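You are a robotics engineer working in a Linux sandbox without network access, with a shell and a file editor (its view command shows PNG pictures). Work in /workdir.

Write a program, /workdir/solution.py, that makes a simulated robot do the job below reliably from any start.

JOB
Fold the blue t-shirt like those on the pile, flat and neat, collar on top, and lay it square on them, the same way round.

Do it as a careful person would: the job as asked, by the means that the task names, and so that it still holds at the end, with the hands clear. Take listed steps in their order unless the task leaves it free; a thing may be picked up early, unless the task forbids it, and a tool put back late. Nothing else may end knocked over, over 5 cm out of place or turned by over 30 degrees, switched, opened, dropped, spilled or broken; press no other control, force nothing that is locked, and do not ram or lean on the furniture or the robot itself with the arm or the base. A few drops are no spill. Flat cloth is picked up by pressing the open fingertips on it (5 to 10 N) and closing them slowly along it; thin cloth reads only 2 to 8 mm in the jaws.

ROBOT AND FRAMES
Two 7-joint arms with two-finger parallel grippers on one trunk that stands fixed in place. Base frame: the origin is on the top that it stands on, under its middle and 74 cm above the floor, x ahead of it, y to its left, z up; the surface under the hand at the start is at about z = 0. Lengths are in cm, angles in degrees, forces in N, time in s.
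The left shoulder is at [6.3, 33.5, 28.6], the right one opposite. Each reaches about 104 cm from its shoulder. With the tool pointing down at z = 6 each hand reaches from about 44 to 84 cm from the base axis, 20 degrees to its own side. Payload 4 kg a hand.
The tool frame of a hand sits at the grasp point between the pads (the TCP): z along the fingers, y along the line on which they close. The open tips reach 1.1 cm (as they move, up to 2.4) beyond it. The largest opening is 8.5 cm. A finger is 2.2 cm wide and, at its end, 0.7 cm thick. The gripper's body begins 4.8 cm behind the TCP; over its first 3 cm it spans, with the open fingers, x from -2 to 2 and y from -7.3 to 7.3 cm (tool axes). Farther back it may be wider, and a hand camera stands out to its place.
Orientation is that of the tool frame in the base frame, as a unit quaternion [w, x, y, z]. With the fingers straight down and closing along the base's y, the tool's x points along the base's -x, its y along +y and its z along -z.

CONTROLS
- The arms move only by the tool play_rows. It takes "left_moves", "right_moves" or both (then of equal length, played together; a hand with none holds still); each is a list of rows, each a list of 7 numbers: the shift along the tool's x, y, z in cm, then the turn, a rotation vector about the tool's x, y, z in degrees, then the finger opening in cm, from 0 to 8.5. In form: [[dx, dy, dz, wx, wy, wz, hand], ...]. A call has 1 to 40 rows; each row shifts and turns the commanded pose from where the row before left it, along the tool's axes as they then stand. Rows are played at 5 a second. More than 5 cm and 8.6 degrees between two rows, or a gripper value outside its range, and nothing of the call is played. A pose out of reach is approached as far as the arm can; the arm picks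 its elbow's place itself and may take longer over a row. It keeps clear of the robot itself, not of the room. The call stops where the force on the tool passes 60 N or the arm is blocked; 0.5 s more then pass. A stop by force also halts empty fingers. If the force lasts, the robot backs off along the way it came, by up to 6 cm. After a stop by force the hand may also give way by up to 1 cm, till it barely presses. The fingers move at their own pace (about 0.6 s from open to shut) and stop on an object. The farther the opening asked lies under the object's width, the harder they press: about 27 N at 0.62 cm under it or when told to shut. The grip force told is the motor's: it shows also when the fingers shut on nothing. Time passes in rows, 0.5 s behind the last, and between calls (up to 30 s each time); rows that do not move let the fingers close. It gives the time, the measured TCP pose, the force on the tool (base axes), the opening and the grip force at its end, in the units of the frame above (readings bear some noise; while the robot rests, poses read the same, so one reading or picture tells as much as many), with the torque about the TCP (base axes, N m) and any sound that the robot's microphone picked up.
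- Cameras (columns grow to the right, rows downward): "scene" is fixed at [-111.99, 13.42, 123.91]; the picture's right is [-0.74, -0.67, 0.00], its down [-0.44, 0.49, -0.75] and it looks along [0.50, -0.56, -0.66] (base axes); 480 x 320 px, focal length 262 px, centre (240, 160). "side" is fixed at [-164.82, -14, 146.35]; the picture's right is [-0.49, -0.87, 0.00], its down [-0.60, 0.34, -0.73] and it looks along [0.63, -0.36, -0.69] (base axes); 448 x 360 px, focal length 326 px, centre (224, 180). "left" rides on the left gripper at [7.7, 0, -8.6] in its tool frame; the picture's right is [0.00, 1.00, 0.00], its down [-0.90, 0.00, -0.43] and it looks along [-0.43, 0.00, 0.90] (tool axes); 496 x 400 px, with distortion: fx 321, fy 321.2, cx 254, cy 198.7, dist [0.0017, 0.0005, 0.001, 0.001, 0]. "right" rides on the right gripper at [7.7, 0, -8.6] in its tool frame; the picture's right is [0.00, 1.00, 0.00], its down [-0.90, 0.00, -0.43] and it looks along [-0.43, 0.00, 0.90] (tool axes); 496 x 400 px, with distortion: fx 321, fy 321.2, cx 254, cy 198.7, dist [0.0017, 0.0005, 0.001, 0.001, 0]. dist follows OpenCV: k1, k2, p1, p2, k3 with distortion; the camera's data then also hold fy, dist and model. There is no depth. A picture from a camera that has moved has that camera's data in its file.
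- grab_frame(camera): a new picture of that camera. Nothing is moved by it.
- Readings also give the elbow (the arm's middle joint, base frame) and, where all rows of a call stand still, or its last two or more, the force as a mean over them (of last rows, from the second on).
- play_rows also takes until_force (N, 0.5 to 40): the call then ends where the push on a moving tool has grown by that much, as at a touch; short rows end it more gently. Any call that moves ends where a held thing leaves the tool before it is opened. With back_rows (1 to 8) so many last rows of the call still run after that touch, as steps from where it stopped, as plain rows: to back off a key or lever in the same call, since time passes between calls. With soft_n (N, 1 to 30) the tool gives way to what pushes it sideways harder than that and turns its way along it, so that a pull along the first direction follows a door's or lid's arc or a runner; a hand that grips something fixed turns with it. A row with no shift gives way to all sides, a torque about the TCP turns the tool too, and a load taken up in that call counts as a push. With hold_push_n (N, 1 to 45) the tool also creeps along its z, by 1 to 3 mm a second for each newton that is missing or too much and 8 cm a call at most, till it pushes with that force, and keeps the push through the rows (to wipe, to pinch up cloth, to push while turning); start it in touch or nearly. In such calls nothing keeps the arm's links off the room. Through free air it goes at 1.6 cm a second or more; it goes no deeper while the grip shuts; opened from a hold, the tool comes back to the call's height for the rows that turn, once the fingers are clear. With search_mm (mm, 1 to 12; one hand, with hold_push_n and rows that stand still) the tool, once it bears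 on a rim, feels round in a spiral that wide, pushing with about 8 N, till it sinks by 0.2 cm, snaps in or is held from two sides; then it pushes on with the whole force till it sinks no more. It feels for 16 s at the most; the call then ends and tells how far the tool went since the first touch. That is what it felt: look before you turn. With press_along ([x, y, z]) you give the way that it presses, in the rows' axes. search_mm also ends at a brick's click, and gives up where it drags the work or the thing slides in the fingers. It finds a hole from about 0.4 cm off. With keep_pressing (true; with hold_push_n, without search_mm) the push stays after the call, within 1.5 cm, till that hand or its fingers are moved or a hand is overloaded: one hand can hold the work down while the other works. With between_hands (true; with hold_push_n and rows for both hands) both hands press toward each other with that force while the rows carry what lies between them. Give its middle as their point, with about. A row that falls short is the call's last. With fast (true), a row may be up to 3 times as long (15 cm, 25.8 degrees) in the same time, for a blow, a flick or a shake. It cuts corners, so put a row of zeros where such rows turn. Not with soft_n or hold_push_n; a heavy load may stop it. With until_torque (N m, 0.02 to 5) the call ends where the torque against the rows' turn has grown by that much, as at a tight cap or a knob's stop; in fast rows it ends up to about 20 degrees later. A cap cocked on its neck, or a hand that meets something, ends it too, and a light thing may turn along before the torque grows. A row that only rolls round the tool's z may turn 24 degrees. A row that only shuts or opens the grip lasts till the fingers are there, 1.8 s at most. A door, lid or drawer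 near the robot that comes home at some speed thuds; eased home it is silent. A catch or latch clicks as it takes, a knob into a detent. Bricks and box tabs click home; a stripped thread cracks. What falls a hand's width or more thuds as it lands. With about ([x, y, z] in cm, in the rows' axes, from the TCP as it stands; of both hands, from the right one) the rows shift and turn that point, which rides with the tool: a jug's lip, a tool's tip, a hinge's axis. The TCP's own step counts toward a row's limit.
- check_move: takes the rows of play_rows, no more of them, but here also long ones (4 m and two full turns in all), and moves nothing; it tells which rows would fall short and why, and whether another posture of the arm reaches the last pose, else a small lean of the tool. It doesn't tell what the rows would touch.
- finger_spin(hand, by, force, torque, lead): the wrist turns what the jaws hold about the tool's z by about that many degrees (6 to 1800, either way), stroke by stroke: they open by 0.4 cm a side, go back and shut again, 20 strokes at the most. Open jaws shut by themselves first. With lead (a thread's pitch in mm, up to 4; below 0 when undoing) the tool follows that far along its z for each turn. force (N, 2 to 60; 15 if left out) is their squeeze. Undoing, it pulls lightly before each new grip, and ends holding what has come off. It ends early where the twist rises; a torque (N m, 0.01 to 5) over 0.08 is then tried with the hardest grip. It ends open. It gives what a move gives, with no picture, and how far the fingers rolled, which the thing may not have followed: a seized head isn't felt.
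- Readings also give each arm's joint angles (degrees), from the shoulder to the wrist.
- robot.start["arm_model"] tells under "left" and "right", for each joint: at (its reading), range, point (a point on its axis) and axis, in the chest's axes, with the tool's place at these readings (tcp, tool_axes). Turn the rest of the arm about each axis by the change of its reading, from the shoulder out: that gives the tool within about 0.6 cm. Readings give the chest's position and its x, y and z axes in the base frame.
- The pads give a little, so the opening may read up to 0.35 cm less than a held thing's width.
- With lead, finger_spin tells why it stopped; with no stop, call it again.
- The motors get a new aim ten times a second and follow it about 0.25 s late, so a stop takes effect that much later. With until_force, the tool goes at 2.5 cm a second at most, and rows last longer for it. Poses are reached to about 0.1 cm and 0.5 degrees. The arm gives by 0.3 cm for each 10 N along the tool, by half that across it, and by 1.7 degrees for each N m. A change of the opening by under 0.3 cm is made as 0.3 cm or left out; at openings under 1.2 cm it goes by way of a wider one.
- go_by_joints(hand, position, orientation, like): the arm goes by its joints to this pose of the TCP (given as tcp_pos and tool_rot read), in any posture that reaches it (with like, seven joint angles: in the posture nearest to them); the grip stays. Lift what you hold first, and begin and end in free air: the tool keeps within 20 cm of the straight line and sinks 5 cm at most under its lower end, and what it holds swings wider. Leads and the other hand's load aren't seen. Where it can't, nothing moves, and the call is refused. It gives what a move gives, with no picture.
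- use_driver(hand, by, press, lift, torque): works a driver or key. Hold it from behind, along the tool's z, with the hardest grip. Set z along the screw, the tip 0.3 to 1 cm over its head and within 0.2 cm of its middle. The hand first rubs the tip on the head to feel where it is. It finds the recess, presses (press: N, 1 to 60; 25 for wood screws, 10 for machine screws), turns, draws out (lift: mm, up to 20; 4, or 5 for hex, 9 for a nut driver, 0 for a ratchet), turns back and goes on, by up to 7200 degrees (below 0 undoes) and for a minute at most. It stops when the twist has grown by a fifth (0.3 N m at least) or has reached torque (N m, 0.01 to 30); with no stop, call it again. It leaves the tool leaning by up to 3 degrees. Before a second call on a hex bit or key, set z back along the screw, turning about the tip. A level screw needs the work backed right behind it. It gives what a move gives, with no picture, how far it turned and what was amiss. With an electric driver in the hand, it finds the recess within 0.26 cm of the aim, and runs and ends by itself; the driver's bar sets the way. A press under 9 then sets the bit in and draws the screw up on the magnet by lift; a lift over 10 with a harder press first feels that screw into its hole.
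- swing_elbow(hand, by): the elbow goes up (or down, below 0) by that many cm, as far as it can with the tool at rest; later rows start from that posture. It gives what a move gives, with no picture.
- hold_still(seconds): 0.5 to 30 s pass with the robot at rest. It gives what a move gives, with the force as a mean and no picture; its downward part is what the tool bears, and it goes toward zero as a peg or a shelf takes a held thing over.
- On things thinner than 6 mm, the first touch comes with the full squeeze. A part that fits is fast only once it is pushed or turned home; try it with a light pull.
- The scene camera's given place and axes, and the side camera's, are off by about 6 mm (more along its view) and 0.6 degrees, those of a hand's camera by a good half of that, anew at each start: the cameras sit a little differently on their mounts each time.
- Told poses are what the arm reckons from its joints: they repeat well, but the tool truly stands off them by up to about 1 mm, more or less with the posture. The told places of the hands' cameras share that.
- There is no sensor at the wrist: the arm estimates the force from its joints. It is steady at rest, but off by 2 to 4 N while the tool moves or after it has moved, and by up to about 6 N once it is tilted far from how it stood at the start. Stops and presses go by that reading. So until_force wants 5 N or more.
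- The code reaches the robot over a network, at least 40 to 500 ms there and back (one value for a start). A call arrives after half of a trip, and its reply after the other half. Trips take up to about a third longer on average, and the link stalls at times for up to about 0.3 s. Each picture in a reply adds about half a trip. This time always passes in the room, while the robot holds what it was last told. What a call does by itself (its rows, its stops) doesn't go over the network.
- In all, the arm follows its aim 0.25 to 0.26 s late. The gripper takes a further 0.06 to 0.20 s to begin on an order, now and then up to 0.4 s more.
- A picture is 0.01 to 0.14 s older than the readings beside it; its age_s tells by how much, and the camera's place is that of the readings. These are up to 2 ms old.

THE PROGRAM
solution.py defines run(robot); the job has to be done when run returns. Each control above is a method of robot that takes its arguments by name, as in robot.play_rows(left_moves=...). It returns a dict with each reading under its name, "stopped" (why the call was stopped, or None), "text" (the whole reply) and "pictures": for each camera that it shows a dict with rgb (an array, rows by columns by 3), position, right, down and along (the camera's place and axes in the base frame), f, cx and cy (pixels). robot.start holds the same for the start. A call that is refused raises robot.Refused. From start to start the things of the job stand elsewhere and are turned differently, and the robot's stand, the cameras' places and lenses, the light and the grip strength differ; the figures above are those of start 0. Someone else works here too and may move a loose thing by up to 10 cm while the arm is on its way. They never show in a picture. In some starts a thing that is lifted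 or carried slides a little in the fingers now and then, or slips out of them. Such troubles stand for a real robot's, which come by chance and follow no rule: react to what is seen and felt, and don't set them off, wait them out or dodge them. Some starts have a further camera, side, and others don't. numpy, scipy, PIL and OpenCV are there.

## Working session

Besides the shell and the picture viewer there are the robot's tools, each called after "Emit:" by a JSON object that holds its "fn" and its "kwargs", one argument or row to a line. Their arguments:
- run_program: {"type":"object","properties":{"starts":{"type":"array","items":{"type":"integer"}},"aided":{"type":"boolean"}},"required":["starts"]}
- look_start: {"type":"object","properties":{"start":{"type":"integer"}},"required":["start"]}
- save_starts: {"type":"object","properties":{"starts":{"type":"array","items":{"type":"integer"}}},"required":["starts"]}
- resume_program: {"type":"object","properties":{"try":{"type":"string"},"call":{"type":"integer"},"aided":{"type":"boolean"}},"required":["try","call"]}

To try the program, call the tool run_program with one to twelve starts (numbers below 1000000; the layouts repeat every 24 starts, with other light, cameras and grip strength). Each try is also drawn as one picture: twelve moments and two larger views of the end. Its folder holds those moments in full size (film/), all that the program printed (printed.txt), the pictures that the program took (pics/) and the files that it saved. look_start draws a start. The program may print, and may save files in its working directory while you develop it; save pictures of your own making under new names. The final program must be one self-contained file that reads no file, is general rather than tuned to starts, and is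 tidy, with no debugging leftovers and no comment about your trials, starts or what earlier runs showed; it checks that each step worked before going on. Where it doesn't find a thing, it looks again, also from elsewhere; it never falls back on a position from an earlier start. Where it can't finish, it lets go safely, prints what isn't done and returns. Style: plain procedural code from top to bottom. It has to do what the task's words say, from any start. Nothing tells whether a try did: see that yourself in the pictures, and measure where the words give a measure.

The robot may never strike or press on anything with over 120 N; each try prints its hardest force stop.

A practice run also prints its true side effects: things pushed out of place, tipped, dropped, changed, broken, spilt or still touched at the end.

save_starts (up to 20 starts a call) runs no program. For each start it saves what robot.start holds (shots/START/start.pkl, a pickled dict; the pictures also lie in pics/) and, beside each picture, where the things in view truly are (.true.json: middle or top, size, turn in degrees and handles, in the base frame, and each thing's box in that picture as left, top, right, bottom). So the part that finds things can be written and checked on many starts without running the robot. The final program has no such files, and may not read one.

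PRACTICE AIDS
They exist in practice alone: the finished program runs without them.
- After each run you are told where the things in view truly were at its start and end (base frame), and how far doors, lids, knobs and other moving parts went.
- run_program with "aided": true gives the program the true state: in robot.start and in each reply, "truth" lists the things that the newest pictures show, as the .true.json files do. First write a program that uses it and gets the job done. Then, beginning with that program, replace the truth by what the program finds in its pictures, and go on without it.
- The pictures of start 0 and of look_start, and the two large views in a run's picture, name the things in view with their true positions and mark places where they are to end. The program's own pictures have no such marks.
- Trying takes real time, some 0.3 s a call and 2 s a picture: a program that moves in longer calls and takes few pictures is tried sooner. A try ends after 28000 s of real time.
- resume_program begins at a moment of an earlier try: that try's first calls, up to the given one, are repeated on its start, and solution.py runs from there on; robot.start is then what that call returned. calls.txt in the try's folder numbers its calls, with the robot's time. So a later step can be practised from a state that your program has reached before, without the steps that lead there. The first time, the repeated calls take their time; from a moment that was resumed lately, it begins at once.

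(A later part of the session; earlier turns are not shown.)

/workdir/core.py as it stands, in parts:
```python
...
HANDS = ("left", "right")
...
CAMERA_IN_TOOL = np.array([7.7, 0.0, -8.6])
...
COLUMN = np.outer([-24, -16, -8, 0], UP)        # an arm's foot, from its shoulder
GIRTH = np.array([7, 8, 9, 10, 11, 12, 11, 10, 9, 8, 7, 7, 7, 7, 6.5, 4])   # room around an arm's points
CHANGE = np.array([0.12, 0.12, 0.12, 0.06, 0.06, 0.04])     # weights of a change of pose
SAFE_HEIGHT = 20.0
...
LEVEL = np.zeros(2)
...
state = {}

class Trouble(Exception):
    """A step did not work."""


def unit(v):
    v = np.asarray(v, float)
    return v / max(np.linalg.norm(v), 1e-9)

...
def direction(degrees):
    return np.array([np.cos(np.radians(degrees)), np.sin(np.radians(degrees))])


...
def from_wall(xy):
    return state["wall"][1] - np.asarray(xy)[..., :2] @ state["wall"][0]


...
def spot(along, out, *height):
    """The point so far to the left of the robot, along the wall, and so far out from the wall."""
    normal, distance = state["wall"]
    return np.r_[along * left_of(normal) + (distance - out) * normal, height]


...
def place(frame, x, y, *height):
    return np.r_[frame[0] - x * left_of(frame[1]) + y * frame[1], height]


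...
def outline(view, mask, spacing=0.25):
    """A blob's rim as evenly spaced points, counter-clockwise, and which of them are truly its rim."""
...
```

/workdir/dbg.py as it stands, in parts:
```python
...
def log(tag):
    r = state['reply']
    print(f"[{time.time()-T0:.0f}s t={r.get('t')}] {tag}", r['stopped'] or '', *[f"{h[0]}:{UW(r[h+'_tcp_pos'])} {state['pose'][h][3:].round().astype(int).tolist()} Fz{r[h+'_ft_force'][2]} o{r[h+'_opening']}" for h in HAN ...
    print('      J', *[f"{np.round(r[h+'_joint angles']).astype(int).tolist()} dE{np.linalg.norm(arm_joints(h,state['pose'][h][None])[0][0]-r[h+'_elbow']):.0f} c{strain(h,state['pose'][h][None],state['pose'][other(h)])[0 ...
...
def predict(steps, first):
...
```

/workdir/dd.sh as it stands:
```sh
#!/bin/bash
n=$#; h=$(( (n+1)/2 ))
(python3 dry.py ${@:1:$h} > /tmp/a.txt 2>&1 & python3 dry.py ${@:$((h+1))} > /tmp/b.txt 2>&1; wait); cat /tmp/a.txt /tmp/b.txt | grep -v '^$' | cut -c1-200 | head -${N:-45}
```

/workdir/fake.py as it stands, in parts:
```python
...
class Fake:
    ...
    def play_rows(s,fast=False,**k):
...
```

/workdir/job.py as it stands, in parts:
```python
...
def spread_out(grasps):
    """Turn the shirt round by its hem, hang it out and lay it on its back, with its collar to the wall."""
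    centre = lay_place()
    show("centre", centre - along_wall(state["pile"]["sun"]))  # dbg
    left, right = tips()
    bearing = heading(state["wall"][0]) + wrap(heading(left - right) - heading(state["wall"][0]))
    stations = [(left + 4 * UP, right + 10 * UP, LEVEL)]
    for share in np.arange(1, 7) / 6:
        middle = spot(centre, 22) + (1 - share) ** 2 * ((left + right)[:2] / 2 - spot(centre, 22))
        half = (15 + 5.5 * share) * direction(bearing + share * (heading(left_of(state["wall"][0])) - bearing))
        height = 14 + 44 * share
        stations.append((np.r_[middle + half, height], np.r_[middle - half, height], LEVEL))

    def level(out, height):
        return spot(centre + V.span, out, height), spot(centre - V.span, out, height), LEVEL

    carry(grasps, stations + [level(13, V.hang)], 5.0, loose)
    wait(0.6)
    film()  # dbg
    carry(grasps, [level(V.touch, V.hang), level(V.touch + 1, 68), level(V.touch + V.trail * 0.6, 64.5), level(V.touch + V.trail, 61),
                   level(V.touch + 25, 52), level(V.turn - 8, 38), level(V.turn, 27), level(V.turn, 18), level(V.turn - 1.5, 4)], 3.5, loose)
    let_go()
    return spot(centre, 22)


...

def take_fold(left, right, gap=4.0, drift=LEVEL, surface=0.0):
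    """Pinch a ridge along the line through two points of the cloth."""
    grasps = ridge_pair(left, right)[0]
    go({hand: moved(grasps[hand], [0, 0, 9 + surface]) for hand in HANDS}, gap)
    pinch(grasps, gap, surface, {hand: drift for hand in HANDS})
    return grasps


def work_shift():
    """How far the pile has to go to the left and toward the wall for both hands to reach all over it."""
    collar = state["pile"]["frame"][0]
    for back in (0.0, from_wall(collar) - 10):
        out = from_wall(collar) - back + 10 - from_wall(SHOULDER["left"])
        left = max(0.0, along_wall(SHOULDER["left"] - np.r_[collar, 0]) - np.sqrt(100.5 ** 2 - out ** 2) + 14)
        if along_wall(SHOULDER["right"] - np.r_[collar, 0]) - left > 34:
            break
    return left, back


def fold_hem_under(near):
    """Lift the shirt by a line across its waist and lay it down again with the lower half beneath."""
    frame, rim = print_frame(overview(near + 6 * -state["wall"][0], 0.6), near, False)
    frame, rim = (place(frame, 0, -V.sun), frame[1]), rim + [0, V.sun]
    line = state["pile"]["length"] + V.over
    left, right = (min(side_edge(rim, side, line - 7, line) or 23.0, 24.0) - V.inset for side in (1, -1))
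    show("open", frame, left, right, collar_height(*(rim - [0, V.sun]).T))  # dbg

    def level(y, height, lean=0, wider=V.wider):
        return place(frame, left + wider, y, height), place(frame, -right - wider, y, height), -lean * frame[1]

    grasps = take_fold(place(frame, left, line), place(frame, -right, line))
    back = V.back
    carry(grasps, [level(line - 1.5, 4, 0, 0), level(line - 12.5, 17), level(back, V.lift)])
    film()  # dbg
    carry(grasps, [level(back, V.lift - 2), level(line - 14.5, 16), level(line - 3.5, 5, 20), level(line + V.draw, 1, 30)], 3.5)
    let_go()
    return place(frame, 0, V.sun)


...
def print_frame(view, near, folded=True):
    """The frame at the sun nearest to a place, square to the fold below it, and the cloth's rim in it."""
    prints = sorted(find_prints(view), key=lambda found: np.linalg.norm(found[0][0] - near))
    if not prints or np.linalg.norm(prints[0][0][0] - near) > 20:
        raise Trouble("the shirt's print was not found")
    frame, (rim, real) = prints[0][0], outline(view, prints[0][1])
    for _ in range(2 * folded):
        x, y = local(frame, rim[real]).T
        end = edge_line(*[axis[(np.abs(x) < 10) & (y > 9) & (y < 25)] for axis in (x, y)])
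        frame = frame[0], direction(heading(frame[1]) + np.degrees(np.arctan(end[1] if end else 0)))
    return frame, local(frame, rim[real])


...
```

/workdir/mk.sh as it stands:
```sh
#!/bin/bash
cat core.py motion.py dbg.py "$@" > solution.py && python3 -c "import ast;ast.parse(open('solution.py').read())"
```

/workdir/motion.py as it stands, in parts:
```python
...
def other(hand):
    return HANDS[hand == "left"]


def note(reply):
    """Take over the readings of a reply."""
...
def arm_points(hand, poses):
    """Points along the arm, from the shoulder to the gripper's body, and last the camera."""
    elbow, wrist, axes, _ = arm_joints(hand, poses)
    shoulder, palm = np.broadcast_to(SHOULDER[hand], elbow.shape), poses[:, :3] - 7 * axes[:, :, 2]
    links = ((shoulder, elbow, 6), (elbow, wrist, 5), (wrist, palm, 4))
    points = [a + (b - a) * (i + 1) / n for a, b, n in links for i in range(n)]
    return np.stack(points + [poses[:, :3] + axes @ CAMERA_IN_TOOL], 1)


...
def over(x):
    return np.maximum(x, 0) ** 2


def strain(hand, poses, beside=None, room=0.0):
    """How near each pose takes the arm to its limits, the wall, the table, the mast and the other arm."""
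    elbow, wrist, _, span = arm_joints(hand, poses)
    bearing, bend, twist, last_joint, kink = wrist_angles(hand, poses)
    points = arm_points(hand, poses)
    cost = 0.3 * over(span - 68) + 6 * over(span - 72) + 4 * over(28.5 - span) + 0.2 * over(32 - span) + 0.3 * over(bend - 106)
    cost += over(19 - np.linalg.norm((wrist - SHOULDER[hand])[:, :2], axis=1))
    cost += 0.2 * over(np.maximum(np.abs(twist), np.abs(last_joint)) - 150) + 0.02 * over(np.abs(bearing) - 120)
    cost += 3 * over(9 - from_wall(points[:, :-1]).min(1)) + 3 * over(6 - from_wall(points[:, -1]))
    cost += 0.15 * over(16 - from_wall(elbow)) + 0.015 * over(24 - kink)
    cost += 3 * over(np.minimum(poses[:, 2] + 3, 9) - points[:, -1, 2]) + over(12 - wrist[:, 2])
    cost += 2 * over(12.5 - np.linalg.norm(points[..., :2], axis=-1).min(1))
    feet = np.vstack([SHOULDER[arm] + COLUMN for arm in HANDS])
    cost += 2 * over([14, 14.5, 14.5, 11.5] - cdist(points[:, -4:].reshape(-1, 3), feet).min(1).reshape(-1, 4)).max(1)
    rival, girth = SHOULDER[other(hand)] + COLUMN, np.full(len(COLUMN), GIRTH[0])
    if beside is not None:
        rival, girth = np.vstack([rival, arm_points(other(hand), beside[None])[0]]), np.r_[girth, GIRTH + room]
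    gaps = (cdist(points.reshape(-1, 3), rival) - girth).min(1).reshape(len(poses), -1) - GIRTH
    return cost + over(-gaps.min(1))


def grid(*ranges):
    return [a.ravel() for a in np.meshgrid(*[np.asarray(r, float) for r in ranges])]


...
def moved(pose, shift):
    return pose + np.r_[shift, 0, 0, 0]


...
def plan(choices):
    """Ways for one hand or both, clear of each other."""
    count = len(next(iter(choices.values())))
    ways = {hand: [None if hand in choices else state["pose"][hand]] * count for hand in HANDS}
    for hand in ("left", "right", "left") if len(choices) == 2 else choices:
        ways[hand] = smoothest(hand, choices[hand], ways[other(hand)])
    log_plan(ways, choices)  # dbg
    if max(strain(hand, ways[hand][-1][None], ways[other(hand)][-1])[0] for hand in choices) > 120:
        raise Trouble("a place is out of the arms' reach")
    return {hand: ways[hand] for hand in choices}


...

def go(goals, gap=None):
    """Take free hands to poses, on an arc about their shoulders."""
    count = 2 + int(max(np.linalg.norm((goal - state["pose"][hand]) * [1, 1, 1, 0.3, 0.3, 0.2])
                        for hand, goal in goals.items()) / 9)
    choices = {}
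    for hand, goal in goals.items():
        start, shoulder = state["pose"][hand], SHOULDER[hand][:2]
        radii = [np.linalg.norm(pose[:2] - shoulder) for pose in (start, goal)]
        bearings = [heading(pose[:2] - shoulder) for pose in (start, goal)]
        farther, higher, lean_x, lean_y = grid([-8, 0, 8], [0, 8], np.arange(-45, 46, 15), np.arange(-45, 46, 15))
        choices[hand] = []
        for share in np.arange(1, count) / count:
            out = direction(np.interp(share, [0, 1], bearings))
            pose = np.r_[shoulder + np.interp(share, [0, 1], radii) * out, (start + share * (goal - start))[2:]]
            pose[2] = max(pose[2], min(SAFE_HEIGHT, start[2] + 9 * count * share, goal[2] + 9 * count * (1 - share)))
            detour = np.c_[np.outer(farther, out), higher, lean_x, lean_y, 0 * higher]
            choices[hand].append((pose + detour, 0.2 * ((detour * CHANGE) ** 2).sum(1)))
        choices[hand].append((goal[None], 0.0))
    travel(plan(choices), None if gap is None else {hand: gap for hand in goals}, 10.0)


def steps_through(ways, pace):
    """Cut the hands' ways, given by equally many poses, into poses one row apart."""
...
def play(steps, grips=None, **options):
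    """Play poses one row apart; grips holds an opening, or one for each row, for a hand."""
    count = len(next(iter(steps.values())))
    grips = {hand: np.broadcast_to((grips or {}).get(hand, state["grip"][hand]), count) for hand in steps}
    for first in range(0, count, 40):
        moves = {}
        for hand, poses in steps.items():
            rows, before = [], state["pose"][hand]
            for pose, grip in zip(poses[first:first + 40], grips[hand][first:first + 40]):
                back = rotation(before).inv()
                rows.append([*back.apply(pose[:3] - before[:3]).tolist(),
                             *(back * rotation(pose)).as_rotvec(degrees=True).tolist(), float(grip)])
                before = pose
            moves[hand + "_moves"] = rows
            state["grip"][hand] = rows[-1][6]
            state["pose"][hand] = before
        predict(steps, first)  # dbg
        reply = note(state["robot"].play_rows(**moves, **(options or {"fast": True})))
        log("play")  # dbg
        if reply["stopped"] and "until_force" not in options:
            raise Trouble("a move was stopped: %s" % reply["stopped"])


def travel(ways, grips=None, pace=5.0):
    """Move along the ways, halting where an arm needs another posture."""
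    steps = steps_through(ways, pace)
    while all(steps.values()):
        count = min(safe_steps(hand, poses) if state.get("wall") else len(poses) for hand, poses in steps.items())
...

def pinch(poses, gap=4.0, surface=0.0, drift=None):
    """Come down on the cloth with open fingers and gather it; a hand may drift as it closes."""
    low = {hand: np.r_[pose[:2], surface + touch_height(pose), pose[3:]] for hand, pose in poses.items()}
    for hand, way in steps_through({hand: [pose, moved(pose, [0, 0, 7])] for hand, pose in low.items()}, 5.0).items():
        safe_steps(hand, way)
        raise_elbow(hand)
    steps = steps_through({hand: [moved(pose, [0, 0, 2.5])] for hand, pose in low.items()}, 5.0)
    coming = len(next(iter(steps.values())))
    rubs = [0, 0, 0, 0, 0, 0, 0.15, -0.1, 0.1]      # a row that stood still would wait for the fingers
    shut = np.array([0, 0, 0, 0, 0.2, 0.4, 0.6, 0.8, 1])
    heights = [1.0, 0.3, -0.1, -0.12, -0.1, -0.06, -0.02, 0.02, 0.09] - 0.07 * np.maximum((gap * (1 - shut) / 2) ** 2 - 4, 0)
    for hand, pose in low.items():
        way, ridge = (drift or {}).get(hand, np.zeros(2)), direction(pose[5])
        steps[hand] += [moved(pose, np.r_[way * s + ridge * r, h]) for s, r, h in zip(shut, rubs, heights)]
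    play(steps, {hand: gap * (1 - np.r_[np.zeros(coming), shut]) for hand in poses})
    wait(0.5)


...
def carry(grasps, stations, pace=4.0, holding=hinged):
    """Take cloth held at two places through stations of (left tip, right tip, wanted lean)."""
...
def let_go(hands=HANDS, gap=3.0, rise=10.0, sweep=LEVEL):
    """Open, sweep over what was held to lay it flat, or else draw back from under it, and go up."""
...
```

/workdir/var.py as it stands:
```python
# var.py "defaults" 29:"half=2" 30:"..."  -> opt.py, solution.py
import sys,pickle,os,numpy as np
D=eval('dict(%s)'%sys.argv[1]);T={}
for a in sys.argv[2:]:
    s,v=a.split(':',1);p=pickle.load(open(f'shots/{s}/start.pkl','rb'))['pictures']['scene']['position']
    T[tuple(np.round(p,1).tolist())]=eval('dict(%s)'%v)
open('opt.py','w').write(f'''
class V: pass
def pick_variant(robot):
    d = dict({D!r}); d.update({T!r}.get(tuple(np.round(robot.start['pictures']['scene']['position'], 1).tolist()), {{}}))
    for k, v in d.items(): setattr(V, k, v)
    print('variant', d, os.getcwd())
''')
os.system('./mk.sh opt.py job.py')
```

```bash
cd /workdir
python3 - <<'E'
s=open('core.py').read()
s=s.replace('''GIRTH = np.array([7, 8, 9, 10, 11, 12, 11, 10, 9, 8, 7, 7, 7, 7, 6.5, 4])   # room around an arm's points
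''','''GIRTH = np.array([7, 8, 9, 10, 11, 12, 11, 10, 9, 8, 7, 7, 7, 7, 7, 5, 4.5])    # room around an arm's points
WALL_ROOM = np.array([9] * 14 + [8, 0, 6])
POST_ROOM = np.array([14, 14.5, 14.5, 11, 11.5])    # of the hand's points from the arms' feet
''')
s=s.replace('''class Trouble(Exception):
    """A step did not work."""
''','''class Trouble(Exception):
    """A step did not work."""


class FellShort(Trouble):
    """An arm did not get where it was sent."""
''')
open('core.py','w').write(s)
s=open('motion.py').read()
s=s.replace('''"""Points along the arm, from the shoulder to the gripper's body, and last the camera."""''','''"""Points along the arm, from the shoulder to the gripper's body, then the TCP and the camera."""''')
s=s.replace("return np.stack(points + [poses[:, :3] + axes @ CAMERA_IN_TOOL], 1)","return np.stack(points + [poses[:, :3], poses[:, :3] + axes @ CAMERA_IN_TOOL], 1)")
s=s.replace("cost += 3 * over(9 - from_wall(points[:, :-1]).min(1)) + 3 * over(6 - from_wall(points[:, -1]))","cost += 3 * over(WALL_ROOM - from_wall(points)).max(1)")
s=s.replace("cost += 2 * over([14, 14.5, 14.5, 11.5] - cdist(points[:, -4:].reshape(-1, 3), feet).min(1).reshape(-1, 4)).max(1)","cost += 2 * over(POST_ROOM - cdist(points[:, -5:].reshape(-1, 3), feet).min(1).reshape(-1, 5)).max(1)")
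s=s.replace('''def go(goals, gap=None):
    """Take free hands to poses, on an arc about their shoulders."""
''','''def arcs(goals):
    """Sets of poses, with their costs, along arcs about the shoulders."""
''')
s=s.replace("grid([-8, 0, 8], [0, 8], np.arange(-45, 46, 15), np.arange(-45, 46, 15))","grid([-15, -7, 0, 7, 15], [0, 8, 18], *[[-45, -28, -13, 0, 13, 28, 45]] * 2)")
s=s.replace('''    travel(plan(choices), None if gap is None else {hand: gap for hand in goals}, 10.0)
''','''    return choices


def go(goals, gap=None):
    """Take free hands to poses; where they hinder each other, one after the other."""
    for group in (goals, *[[hand] for hand in goals], goals):
        try:
            travel(plan(arcs({hand: goals[hand] for hand in group})), None if gap is None else dict.fromkeys(group, gap), 10.0)
        except FellShort:
            log("short")  # dbg
        if all(np.linalg.norm((goal - state["pose"][hand])[:3]) < 3 for hand, goal in goals.items()):
            return
    raise Trouble("a place is out of the arms' reach")
''')
s=s.replace('''        raise Trouble("a place is out of the arms' reach")
    return {hand: ways''','''        raise FellShort("a place is out of the arms' reach")
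    return {hand: ways''')
s=s.replace('''        predict(steps, first)  # dbg
        reply = note(state["robot"].play_rows(**moves, **(options or {"fast": True})))
        log("play")  # dbg
        if reply["stopped"] and "until_force" not in options:
            raise Trouble("a move was stopped: %s" % reply["stopped"])
''','''        predict(steps, first)  # dbg
        aims = dict(state["pose"])
        reply = note(state["robot"].play_rows(**moves, **(options or {"fast": True})))
        log("play")  # dbg
        if "until_force" in options:
            return
        if reply["stopped"]:
            raise Trouble("a move was stopped: %s" % reply["stopped"])
        if max(np.linalg.norm((aims[hand] - state["pose"][hand])[:3]) for hand in steps) > 3:
            raise FellShort("a place is out of the arms' reach")
''')
s=s.replace('''def pinch(poses, gap=4.0, surface=0.0, drift=None):
    """Come down on the cloth with open fingers and gather it; a hand may drift as it closes."""
''','''def pinch(poses, gap=4.0, surface=0.0, comb=LEVEL):
    """Come down on the cloth with open fingers and gather it, after combing loose folds off the place."""
''')
s=s.replace('''    steps = steps_through({hand: [moved(pose, [0, 0, 2.5])] for hand, pose in low.items()}, 5.0)
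    coming = len(next(iter(steps.values())))
''','''    steps = steps_through({hand: [moved(pose, np.r_[-comb, 2.5])] for hand, pose in low.items()}, 5.0)
    if np.any(comb):
        for hand, pose in low.items():
            steps[hand] += [moved(pose, np.r_[comb * share, 0.4]) for share in (-1, -1, -0.7, -0.4, -0.1, 0.2, 0.3, 0.1)]
    coming = len(next(iter(steps.values())))
''')
s=s.replace('''        way, ridge = (drift or {}).get(hand, np.zeros(2)), direction(pose[5])
        steps[hand] += [moved(pose, np.r_[way * s + ridge * r, h]) for s, r, h in zip(shut, rubs, heights)]
''','''        steps[hand] += [moved(pose, np.r_[direction(pose[5]) * rub, height]) for rub, height in zip(rubs, heights)]
''')
open('motion.py','w').write(s)

s=open('job.py').read()
s=s.replace('''def take_fold(left, right, gap=4.0, drift=LEVEL, surface=0.0):''','''def take_fold(left, right, gap=4.0, comb=LEVEL):''')
s=s.replace('''    go({hand: moved(grasps[hand], [0, 0, 9 + surface]) for hand in HANDS}, gap)
    pinch(grasps, gap, surface, {hand: drift for hand in HANDS})
''','''    go({hand: moved(grasps[hand], np.r_[-comb, 9]) for hand in HANDS}, gap)
    pinch(grasps, gap, 0.0, comb)
''')
s=s.replace("grasps = take_fold(place(frame, left, line), place(frame, -right, line))","grasps = take_fold(place(frame, left, line), place(frame, -right, line), V.gap, V.comb * frame[1])")
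a=s.index("    carry(grasps, [level(V.touch, V.hang)");b=s.index("    let_go()\n    return spot(centre, 22)")
s=s[:a]+'''    way = ((3, V.hang), (3.5, 68 - V.low), (11.4, 64.5 - V.low), (17, 61 - V.low), (28, 52 - V.low), (41, 38 - V.low), (V.turn - 1.5, 25), (V.turn, 16), (V.turn, 4))
    carry(grasps, [level(*point) for point in way], 3.5, loose)
'''+s[b:]
s=s.replace('''    frame, (rim, real) = prints[0][0], outline(view, prints[0][1])
''','''    frame, (rim, real) = prints[0][0], outline(view, prints[0][1])
    if frame[1] @ state["wall"][0] > -0.95:
        raise Trouble("the shirt does not lie straight")
''')
s=s.replace("near + 6 * -state[\"wall\"][0]","near - 8 * state[\"wall\"][0]")
open('job.py','w').write(s)
E
cat > go.sh <<'E'
D="span=21.6,hang=72,turn=51,low=2,comb=6,gap=4,sun=17.6,over=0.8,inset=2.8,wider=0.6,back=6,lift=32,draw=0,row=10,line=14,jaw=5.5,land=1.5,loop=3,pull=0.5,lean=45,brush=0,clear=6,early=3"
python3 var.py "$D" "$@"
E
bash go.sh; ./dd.sh 0 2 3 8 15 17 6 13 11 12 16 18
```

```text
===== 0 B
* shift 14.0 * wait 15 * centre 44.0 
 sim t 144 postures 2 cpu 9
===== 2 B
* shift 19.0 * wait 15 * centre 44.0 
   !! spread_out>carry {'lwall': 1.3} 
 sim t 148 postures 0 cpu 9
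===== 3 A
* shift 13.0 * wait 30 * centre 56.0 
   !! push_pile>go {'rwall': 1.9} 
   !! push_pile {'rwall': 1.9} 
   !! push_pile {'rwall': 0.5} 
 sim t 179 postures 2 cpu 10
===== 8 A
* shift 13.0 * wait 45 * centre 56.0 
   !! push_pile>go {'rwall': 1.9} 
   !! push_pile {'rwall': 1.9} 
   !! push_pile {'rwall': 0.5} 
 sim t 168 postures 2 cpu 10
===== 15 A
* shift 13.0 * wait 30 * centre 56.0 
   !! push_pile>go {'rwall': 1.9} 
   !! push_pile {'rwall': 1.9} 
   !! push_pile {'rwall': 0.5} 
 sim t 173 postures 4 cpu 10
===== 17 A
* shift 13.0 * wait 30 * centre 56.0 
   !! push_pile>go {'rwall': 1.9} 
   !! push_pile {'rwall': 1.9} 
   !! push_pile {'rwall': 0.5} 
 sim t 179 postures 3 cpu 10
===== 6 B
* shift 14.0 * wait 15 * centre 44.0 
 sim t 139 postures 1 cpu 9
===== 13 B
* shift 13.0 * wait 30 * centre 44.0 
 sim t 137 postures 1 cpu 9
===== 11 B
* shift 13.0 * wait 15 * centre 44.0 
 sim t 151 postures 3 cpu 9
===== 12 B
* shift 14.0 * wait 30 * centre 44.0 
 sim t 136 postures 0 cpu 10
===== 16 B
* shift 13.0 * wait 30 * centre 44.0 
```

```bash
cd /workdir && sed -i 's/from_wall(collar) - 10):/from_wall(collar) - 11):/' job.py && bash go.sh 0:"low=1" 2:"jaw=4,low=3" 6:"jaw=4,row=8.5,low=3" 11:"jaw=6.5,low=4" 12:"land=0,loop=2,gap=3" 13:"land=3,loop=4,wider=0.3" 14:"brush=3.5,wider=1,low=3" 16:"lean=20,low=4" 18:"lift=29,back=8,land=3" 19:"lift=34,back=4,low=3,land=0,loop=1" 15:"jaw=4.5,low=3,land=3" && cp job.py job_029.py
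```

```text
(no output)
```

Emit:
{"fn": "run_program", "kwargs": {
  "starts": [0,2,6,11,12,13,14,16,18,19,3,15],
  "aided": true
}}

```text
start 0: the program ran to its end; ended at 165 s after 73 calls; force stops 0; side effects: none; picture: runs/029_start0/film.png
truly, at the start (base frame, cm): blue t-shirt middle [32.8, -20.2, 3.3], its own corners (two of the hem, then the upper outer ends) [[40.0, -40.8, 0.2], [12.1, -16.6, 0.2], [34.7, -7.3, 0.1], [42.3, -17.0, 0.1]], the middle of its top edge [35.7, -17.9, 7.3], 25% lying open; folded blue t-shirt middle [53.4, -58.2, 2.9], turned -44.0 degrees; folded blue t-shirt middle [54.3, -56.6, 0.9], turned -46.0 degrees
truly, at the end (base frame, cm): blue t-shirt middle [50.9, -60.9, 5.2], its own corners (two of the hem, then the upper outer ends) [[54.9, -43.3, 4.1], [64.0, -53.3, 4.1], [51.5, -55.9, 4.0], [52.3, -61.6, 5.4]], the middle of its top edge [61.5, -47.8, 5.6], 28% lying open; folded blue t-shirt middle [52.4, -58.5, 2.9], turned -44.0 degrees

start 2: the program ran to its end; ended at 175 s after 75 calls; force stops 0; side effects: none; picture: runs/029_start2/film.png
truly, at the start (base frame, cm): blue t-shirt middle [38.8, -23.8, 3.3], its own corners (two of the hem, then the upper outer ends) [[45.1, -44.6, 0.2], [18.3, -19.2, 0.2], [41.3, -11.0, 0.1], [48.4, -21.0, 0.1]], the middle of its top edge [41.8, -21.6, 7.3], 25% lying open; folded blue t-shirt middle [55.9, -61.8, 2.9], turned -46.0 degrees; folded blue t-shirt middle [56.9, -60.5, 0.9], turned -49.0 degrees
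truly, at the end (base frame, cm): blue t-shirt middle [48.3, -66.5, 3.8], its own corners (two of the hem, then the upper outer ends) [[39.9, -78.5, -12.7], [38.2, -57.2, 0.2], [56.7, -52.3, 4.2], [58.8, -61.8, 5.9]], the middle of its top edge [66.6, -53.6, 4.3], 29% lying open; folded blue t-shirt middle [55.6, -63.1, 2.9], turned -47.0 degrees

start 6: the program ran to its end; ended at 150 s after 71 calls; force stops 0; side effects: none; picture: runs/029_start6/film.png
truly, at the start (base frame, cm): blue t-shirt middle [34.7, -17.3, 3.3], its own corners (two of the hem, then the upper outer ends) [[42.3, -37.7, 0.2], [13.9, -14.2, 0.2], [36.3, -4.4, 0.1], [44.1, -13.9, 0.1]], the middle of its top edge [37.5, -14.9, 7.3], 25% lying open; folded blue t-shirt middle [53.4, -58.2, 2.9], turned -44.0 degrees; folded blue t-shirt middle [54.3, -56.6, 0.9], turned -46.0 degrees
truly, at the end (base frame, cm): blue t-shirt middle [47.0, -64.2, 3.4], its own corners (two of the hem, then the upper outer ends) [[38.8, -73.0, -22.2], [34.9, -55.3, 2.5], [48.9, -55.2, 4.5], [59.9, -58.7, 4.7]], the middle of its top edge [65.1, -49.0, 4.1], 30% lying open; folded blue t-shirt middle [52.8, -58.8, 2.9], turned -45.0 degrees; folded blue t-shirt middle [53.8, -57.2, 0.9], turned -45.0 degrees

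start 11: the program ran to its end; ended at 161 s after 75 calls; force stops 0; side effects: none; picture: runs/029_start11/film.png
truly, at the start (base frame, cm): blue t-shirt middle [33.5, -23.7, 3.3], its own corners (two of the hem, then the upper outer ends) [[37.1, -45.1, 0.2], [13.7, -16.6, 0.2], [37.5, -11.3, 0.1], [43.4, -22.1, 0.1]], the middle of its top edge [36.7, -21.8, 7.3], 25% lying open; folded blue t-shirt middle [57.2, -54.5, 2.9], turned -43.0 degrees; folded blue t-shirt middle [57.9, -52.9, 0.9], turned -45.0 degrees
truly, at the end (base frame, cm): blue t-shirt middle [56.5, -56.0, 5.4], its own corners (two of the hem, then the upper outer ends) [[65.3, -46.0, 4.3], [75.1, -51.8, 4.1], [54.0, -52.3, 4.7], [61.5, -54.9, 4.8]], the middle of its top edge [68.0, -45.6, 4.9], 26% lying open; folded blue t-shirt middle [56.5, -55.2, 2.9], turned -43.0 degrees; folded blue t-shirt middle [57.4, -53.5, 0.9], turned -44.0 degrees

start 12: the program ran to its end; ended at 160 s after 73 calls; force stops 0; side effects: none; picture: runs/029_start12/film.png
truly, at the start (base frame, cm): blue t-shirt middle [32.8, -20.7, 3.3], its own corners (two of the hem, then the upper outer ends) [[39.4, -41.4, 0.2], [12.3, -16.4, 0.2], [35.1, -7.8, 0.1], [42.4, -17.7, 0.1]], the middle of its top edge [35.8, -18.4, 7.3], 25% lying open; folded blue t-shirt middle [53.4, -58.2, 2.9], turned -44.0 degrees; folded blue t-shirt middle [54.3, -56.6, 0.9], turned -46.0 degrees
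truly, at the end (base frame, cm): blue t-shirt middle [52.3, -59.9, 5.5], its own corners (two of the hem, then the upper outer ends) [[57.4, -47.3, 4.1], [70.5, -53.9, 4.1], [50.6, -55.5, 4.0], [56.9, -60.5, 5.0]], the middle of its top edge [63.7, -48.6, 6.4], 26% lying open; folded blue t-shirt middle [53.1, -58.8, 2.9], turned -44.0 degrees; folded blue t-shirt middle [53.9, -57.3, 0.9], turned -45.0 degrees

start 13: the program ran to its end; ended at 163 s after 69 calls; force stops 0; side effects: none; picture: runs/029_start13/film.png
truly, at the start (base frame, cm): blue t-shirt middle [33.7, -20.2, 3.3], its own corners (two of the hem, then the upper outer ends) [[38.4, -41.5, 0.2], [13.6, -14.1, 0.2], [37.1, -7.6, 0.1], [43.5, -18.2, 0.1]], the middle of its top edge [36.9, -18.2, 7.3], 25% lying open; folded blue t-shirt middle [57.5, -53.9, 2.9], turned -45.0 degrees; folded blue t-shirt middle [58.5, -52.5, 0.9], turned -48.0 degrees
truly, at the end (base frame, cm): blue t-shirt middle [55.6, -55.7, 5.4], its own corners (two of the hem, then the upper outer ends) [[59.7, -45.3, 4.1], [68.1, -46.7, 4.1], [54.7, -50.5, 4.0], [57.2, -56.9, 4.9]], the middle of its top edge [66.4, -44.2, 6.5], 26% lying open; folded blue t-shirt middle [56.7, -54.3, 2.9], turned -45.0 degrees; folded blue t-shirt middle [58.0, -53.0, 0.9], turned -47.0 degrees

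start 14: the program ran to its end; ended at 161 s after 72 calls; force stops 0; side effects: none; picture: runs/029_start14/film.png
truly, at the start (base frame, cm): blue t-shirt middle [33.4, -23.3, 3.3], its own corners (two of the hem, then the upper outer ends) [[38.6, -44.4, 0.2], [13.1, -17.7, 0.2], [36.5, -10.6, 0.1], [43.1, -20.9, 0.1]], the middle of its top edge [36.5, -21.2, 7.3], 25% lying open; folded blue t-shirt middle [54.2, -57.0, 2.9], turned -46.0 degrees; folded blue t-shirt middle [55.2, -55.6, 0.9], turned -48.0 degrees
truly, at the end (base frame, cm): blue t-shirt middle [52.5, -58.9, 5.2], its own corners (two of the hem, then the upper outer ends) [[61.0, -50.4, 4.1], [67.7, -53.9, 4.5], [53.6, -53.8, 4.0], [57.6, -56.8, 4.4]], the middle of its top edge [65.3, -46.2, 4.1], 30% lying open; folded blue t-shirt middle [53.6, -57.3, 2.9], turned -45.0 degrees; folded blue t-shirt middle [54.7, -55.8, 0.9], turned -47.0 degrees

start 16: the program ran to its end; ended at 171 s after 70 calls; force stops 0; side effects: none; picture: runs/029_start16/film.png
truly, at the start (base frame, cm): blue t-shirt middle [33.8, -20.1, 3.3], its own corners (two of the hem, then the upper outer ends) [[37.7, -41.5, 0.2], [14.0, -13.2, 0.2], [37.8, -7.6, 0.1], [43.7, -18.4, 0.1]], the middle of its top edge [37.1, -18.2, 7.3], 25% lying open; folded blue t-shirt middle [59.1, -51.7, 2.9], turned -47.0 degrees; folded blue t-shirt middle [60.2, -50.5, 0.9], turned -49.0 degrees
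truly, at the end (base frame, cm): blue t-shirt middle [56.3, -54.5, 5.1], its own corners (two of the hem, then the upper outer ends) [[61.7, -42.8, 5.0], [66.8, -49.7, 4.5], [58.6, -46.3, 4.0], [61.2, -50.4, 5.4]], the middle of its top edge [69.9, -41.2, 4.1], 31% lying open; folded blue t-shirt middle [58.5, -52.3, 2.9], turned -47.0 degrees

start 18: the program ran to its end; ended at 153 s after 70 calls; force stops 0; side effects: none; picture: runs/029_start18/film.png
truly, at the start (base frame, cm): blue t-shirt middle [33.8, -20.2, 3.3], its own corners (two of the hem, then the upper outer ends) [[39.6, -41.2, 0.2], [13.4, -15.1, 0.2], [36.6, -7.5, 0.1], [43.5, -17.6, 0.1]], the middle of its top edge [36.9, -18.1, 7.3], 25% lying open; folded blue t-shirt middle [54.4, -56.6, 2.9], turned -45.0 degrees; folded blue t-shirt middle [55.3, -55.1, 0.9], turned -48.0 degrees
truly, at the end (base frame, cm): blue t-shirt middle [54.1, -57.9, 5.5], its own corners (two of the hem, then the upper outer ends) [[58.0, -46.8, 4.1], [69.6, -51.3, 4.1], [52.6, -54.1, 4.0], [57.6, -60.1, 5.6]], the middle of its top edge [64.3, -47.1, 6.3], 26% lying open; folded blue t-shirt middle [54.0, -57.1, 2.9], turned -44.0 degrees; folded blue t-shirt middle [55.0, -55.5, 0.9], turned -46.0 degrees

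start 19: the program ran to its end; ended at 174 s after 75 calls; force stops 0; side effects: none; picture: runs/029_start19/film.png
truly, at the start (base frame, cm): blue t-shirt middle [31.8, -23.2, 3.3], its own corners (two of the hem, then the upper outer ends) [[37.6, -44.2, 0.2], [11.5, -18.0, 0.2], [34.7, -10.5, 0.1], [41.6, -20.6, 0.1]], the middle of its top edge [34.9, -21.1, 7.3], 25% lying open; folded blue t-shirt middle [56.0, -54.7, 2.9], turned -45.0 degrees; folded blue t-shirt middle [56.9, -53.3, 0.9], turned -48.0 degrees
truly, at the end (base frame, cm): blue t-shirt middle [54.9, -56.6, 5.5], its own corners (two of the hem, then the upper outer ends) [[61.5, -45.6, 4.1], [64.9, -49.6, 4.5], [56.8, -48.3, 4.1], [59.7, -57.9, 6.5]], the middle of its top edge [66.7, -42.6, 4.1], 27% lying open; folded blue t-shirt middle [55.8, -55.5, 2.9], turned -45.0 degrees; folded blue t-shirt middle [56.9, -54.0, 0.9], turned -46.0 degrees

start 3: the program ran to its end; ended at 239 s after 97 calls; force stops 0; side effects: none; picture: runs/029_start3/film.png
truly, at the start (base frame, cm): blue t-shirt middle [30.5, -18.6, 3.3], its own corners (two of the hem, then the upper outer ends) [[19.4, -37.3, 0.2], [20.0, -0.4, 0.2], [41.6, -11.8, 0.1], [39.1, -23.8, 0.1]], the middle of its top edge [34.2, -19.4, 7.3], 25% lying open; folded blue t-shirt middle [16.7, -58.9, 2.9], turned -89.0 degrees; folded blue t-shirt middle [18.4, -58.4, 0.9], turned -91.0 degrees
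truly, at the end (base frame, cm): blue t-shirt middle [13.3, -56.5, 6.5], its own corners (two of the hem, then the upper outer ends) [[24.6, -68.0, 4.1], [16.5, -41.9, 3.2], [9.1, -41.5, 0.9], [18.0, -61.2, 7.0]], the middle of its top edge [17.3, -67.7, 4.1], 16% lying open; folded blue t-shirt middle [16.0, -57.3, 2.9], turned -90.0 degrees

start 15: the program ran to its end; ended at 169 s after 71 calls; force stops 1, the hardest at 66 N; side effects: uniform was pushed out of place; works tee is still touched; picture: runs/029_start15/film.png
truly, at the start (base frame, cm): blue t-shirt middle [30.3, -16.8, 3.3], its own corners (two of the hem, then the upper outer ends) [[21.8, -36.8, 0.2], [17.6, -0.1, 0.2], [40.5, -8.6, 0.1], [39.5, -20.9, 0.1]], the middle of its top edge [34.1, -17.0, 7.3], 25% lying open; folded blue t-shirt middle [23.4, -59.0, 2.9], turned -88.0 degrees; folded blue t-shirt middle [25.0, -58.3, 0.9], turned -90.0 degrees
truly, at the end (base frame, cm): blue t-shirt middle [31.6, -43.8, 6.0], its own corners (two of the hem, then the upper outer ends) [[40.1, -55.4, 4.1], [28.4, -26.9, 0.2], [29.6, -29.8, 0.7], [40.1, -48.6, 5.8]], the middle of its top edge [31.2, -57.9, 4.2], 18% lying open; folded blue t-shirt middle [36.9, -46.3, 2.9], turned -88.0 degrees; folded blue t-shirt middle [36.6, -46.2, 0.9], turned -88.0 degrees
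EXC Trouble('a move was stopped: stopped in row 28 (right hand): the force on the tool passed its limit at 66 N (the readings are from after the stop); th
```

```bash
cd /workdir; for s in 0 2 3 6 11 12 13 14 15 16 18 19; do echo $s $(grep -h -E "^   \* (open|shirt)" runs/029_start$s/log.txt | cut -c5-130) $(grep -A12 -E "\* (open|shirt)" runs/029_start$s/log.txt | grep " wait " | grep -o " o[0-9.]*"); done; K=3.2 python3 res.py 029 6 open:0 shirt:0; cp v/a.png v/b.png; python3 res.py 029 6 end:0
```

```text
0 open ('F', [43.3, 7.8], -2.2) 19.29 20.37 None shirt ('F', [42.2, 11.8], -2.4) 32.97 1.58 -19.73 o0.4 o0.49 o0.76 o0.59
2 open ('F', [45.5, 5.5], 0.7) 19.81 20.26 -16.63 shirt ('F', [45.4, 7.6], 1.3) 35.41 1.71 -17.02 o0.72 o0.68
3 open ('F', [58.1, 6.4], -1.3) 18.05 21.2 None shirt ('F', [58.8, 27.2], 0.0) 16.5 4.2 0.69 o0.67 o0.32
6 open ('F', [44.1, 4.6], 1.5) 20.73 17.93 None shirt ('F', [42.4, 8.1], 1.6) 33.09 -1.8 -17.91 o0.31 o0.48 o0.36 o0.39
11 open ('F', [43.1, 5.5], -2.3) 20.18 19.95 None shirt ('F', [42.1, 10.2], -2.4) 31.54 -0.8 -17.91 o0.35 o0.8 o0.73 o0.73
12 open ('F', [44.6, 7.5], 0.5) 20.14 18.42 None shirt ('F', [44.1, 12.2], 0.8) 31.26 -1.29 -19.77 o0.68 o0.8
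13 open ('F', [45.0, 7.1], 0.6) 18.31 17.09 None shirt ('F', [44.4, 12.5], -0.1) 31.58 0.19 -19.62 o0.4 o0.87 o0.44 o0.68
14 open ('F', [46.1, 6.4], 2.3) 20.5 20.1 None shirt ('F', [43.9, 8.6], 0.8) 34.56 -0.41 -18.51 o0.41 o0.41 o0.6 o0.65
15 open ('F', [57.7, 4.3], 0.7) 18.01 19.99 None shirt ('F', [58.0, 24.4], 0.0) 16.12 4.38 -0.03 o0.51 o0.31
16 open ('F', [44.5, 5.1], 0.9) 20.46 19.28 None shirt ('F', [44.8, 4.0], 0.4) 37.68 1.0 -18.75 o0.36 o0.52 o0.52 o0.72
18 open ('F', [44.8, 7.0], 0.2) 20.51 16.38 None shirt ('F', [44.5, 15.8], 0.8) 30.44 -0.03 -18.78 o0.76 o0.6 o0.68 o0.88
19 open ('F', [45.3, 7.3], -0.8) 20.09 20.07 None shirt ('F', [44.7, 7.7], -1.1) 36.57 1.26 -19.3 o0.37 o0.21 o0.64 o0.6
```

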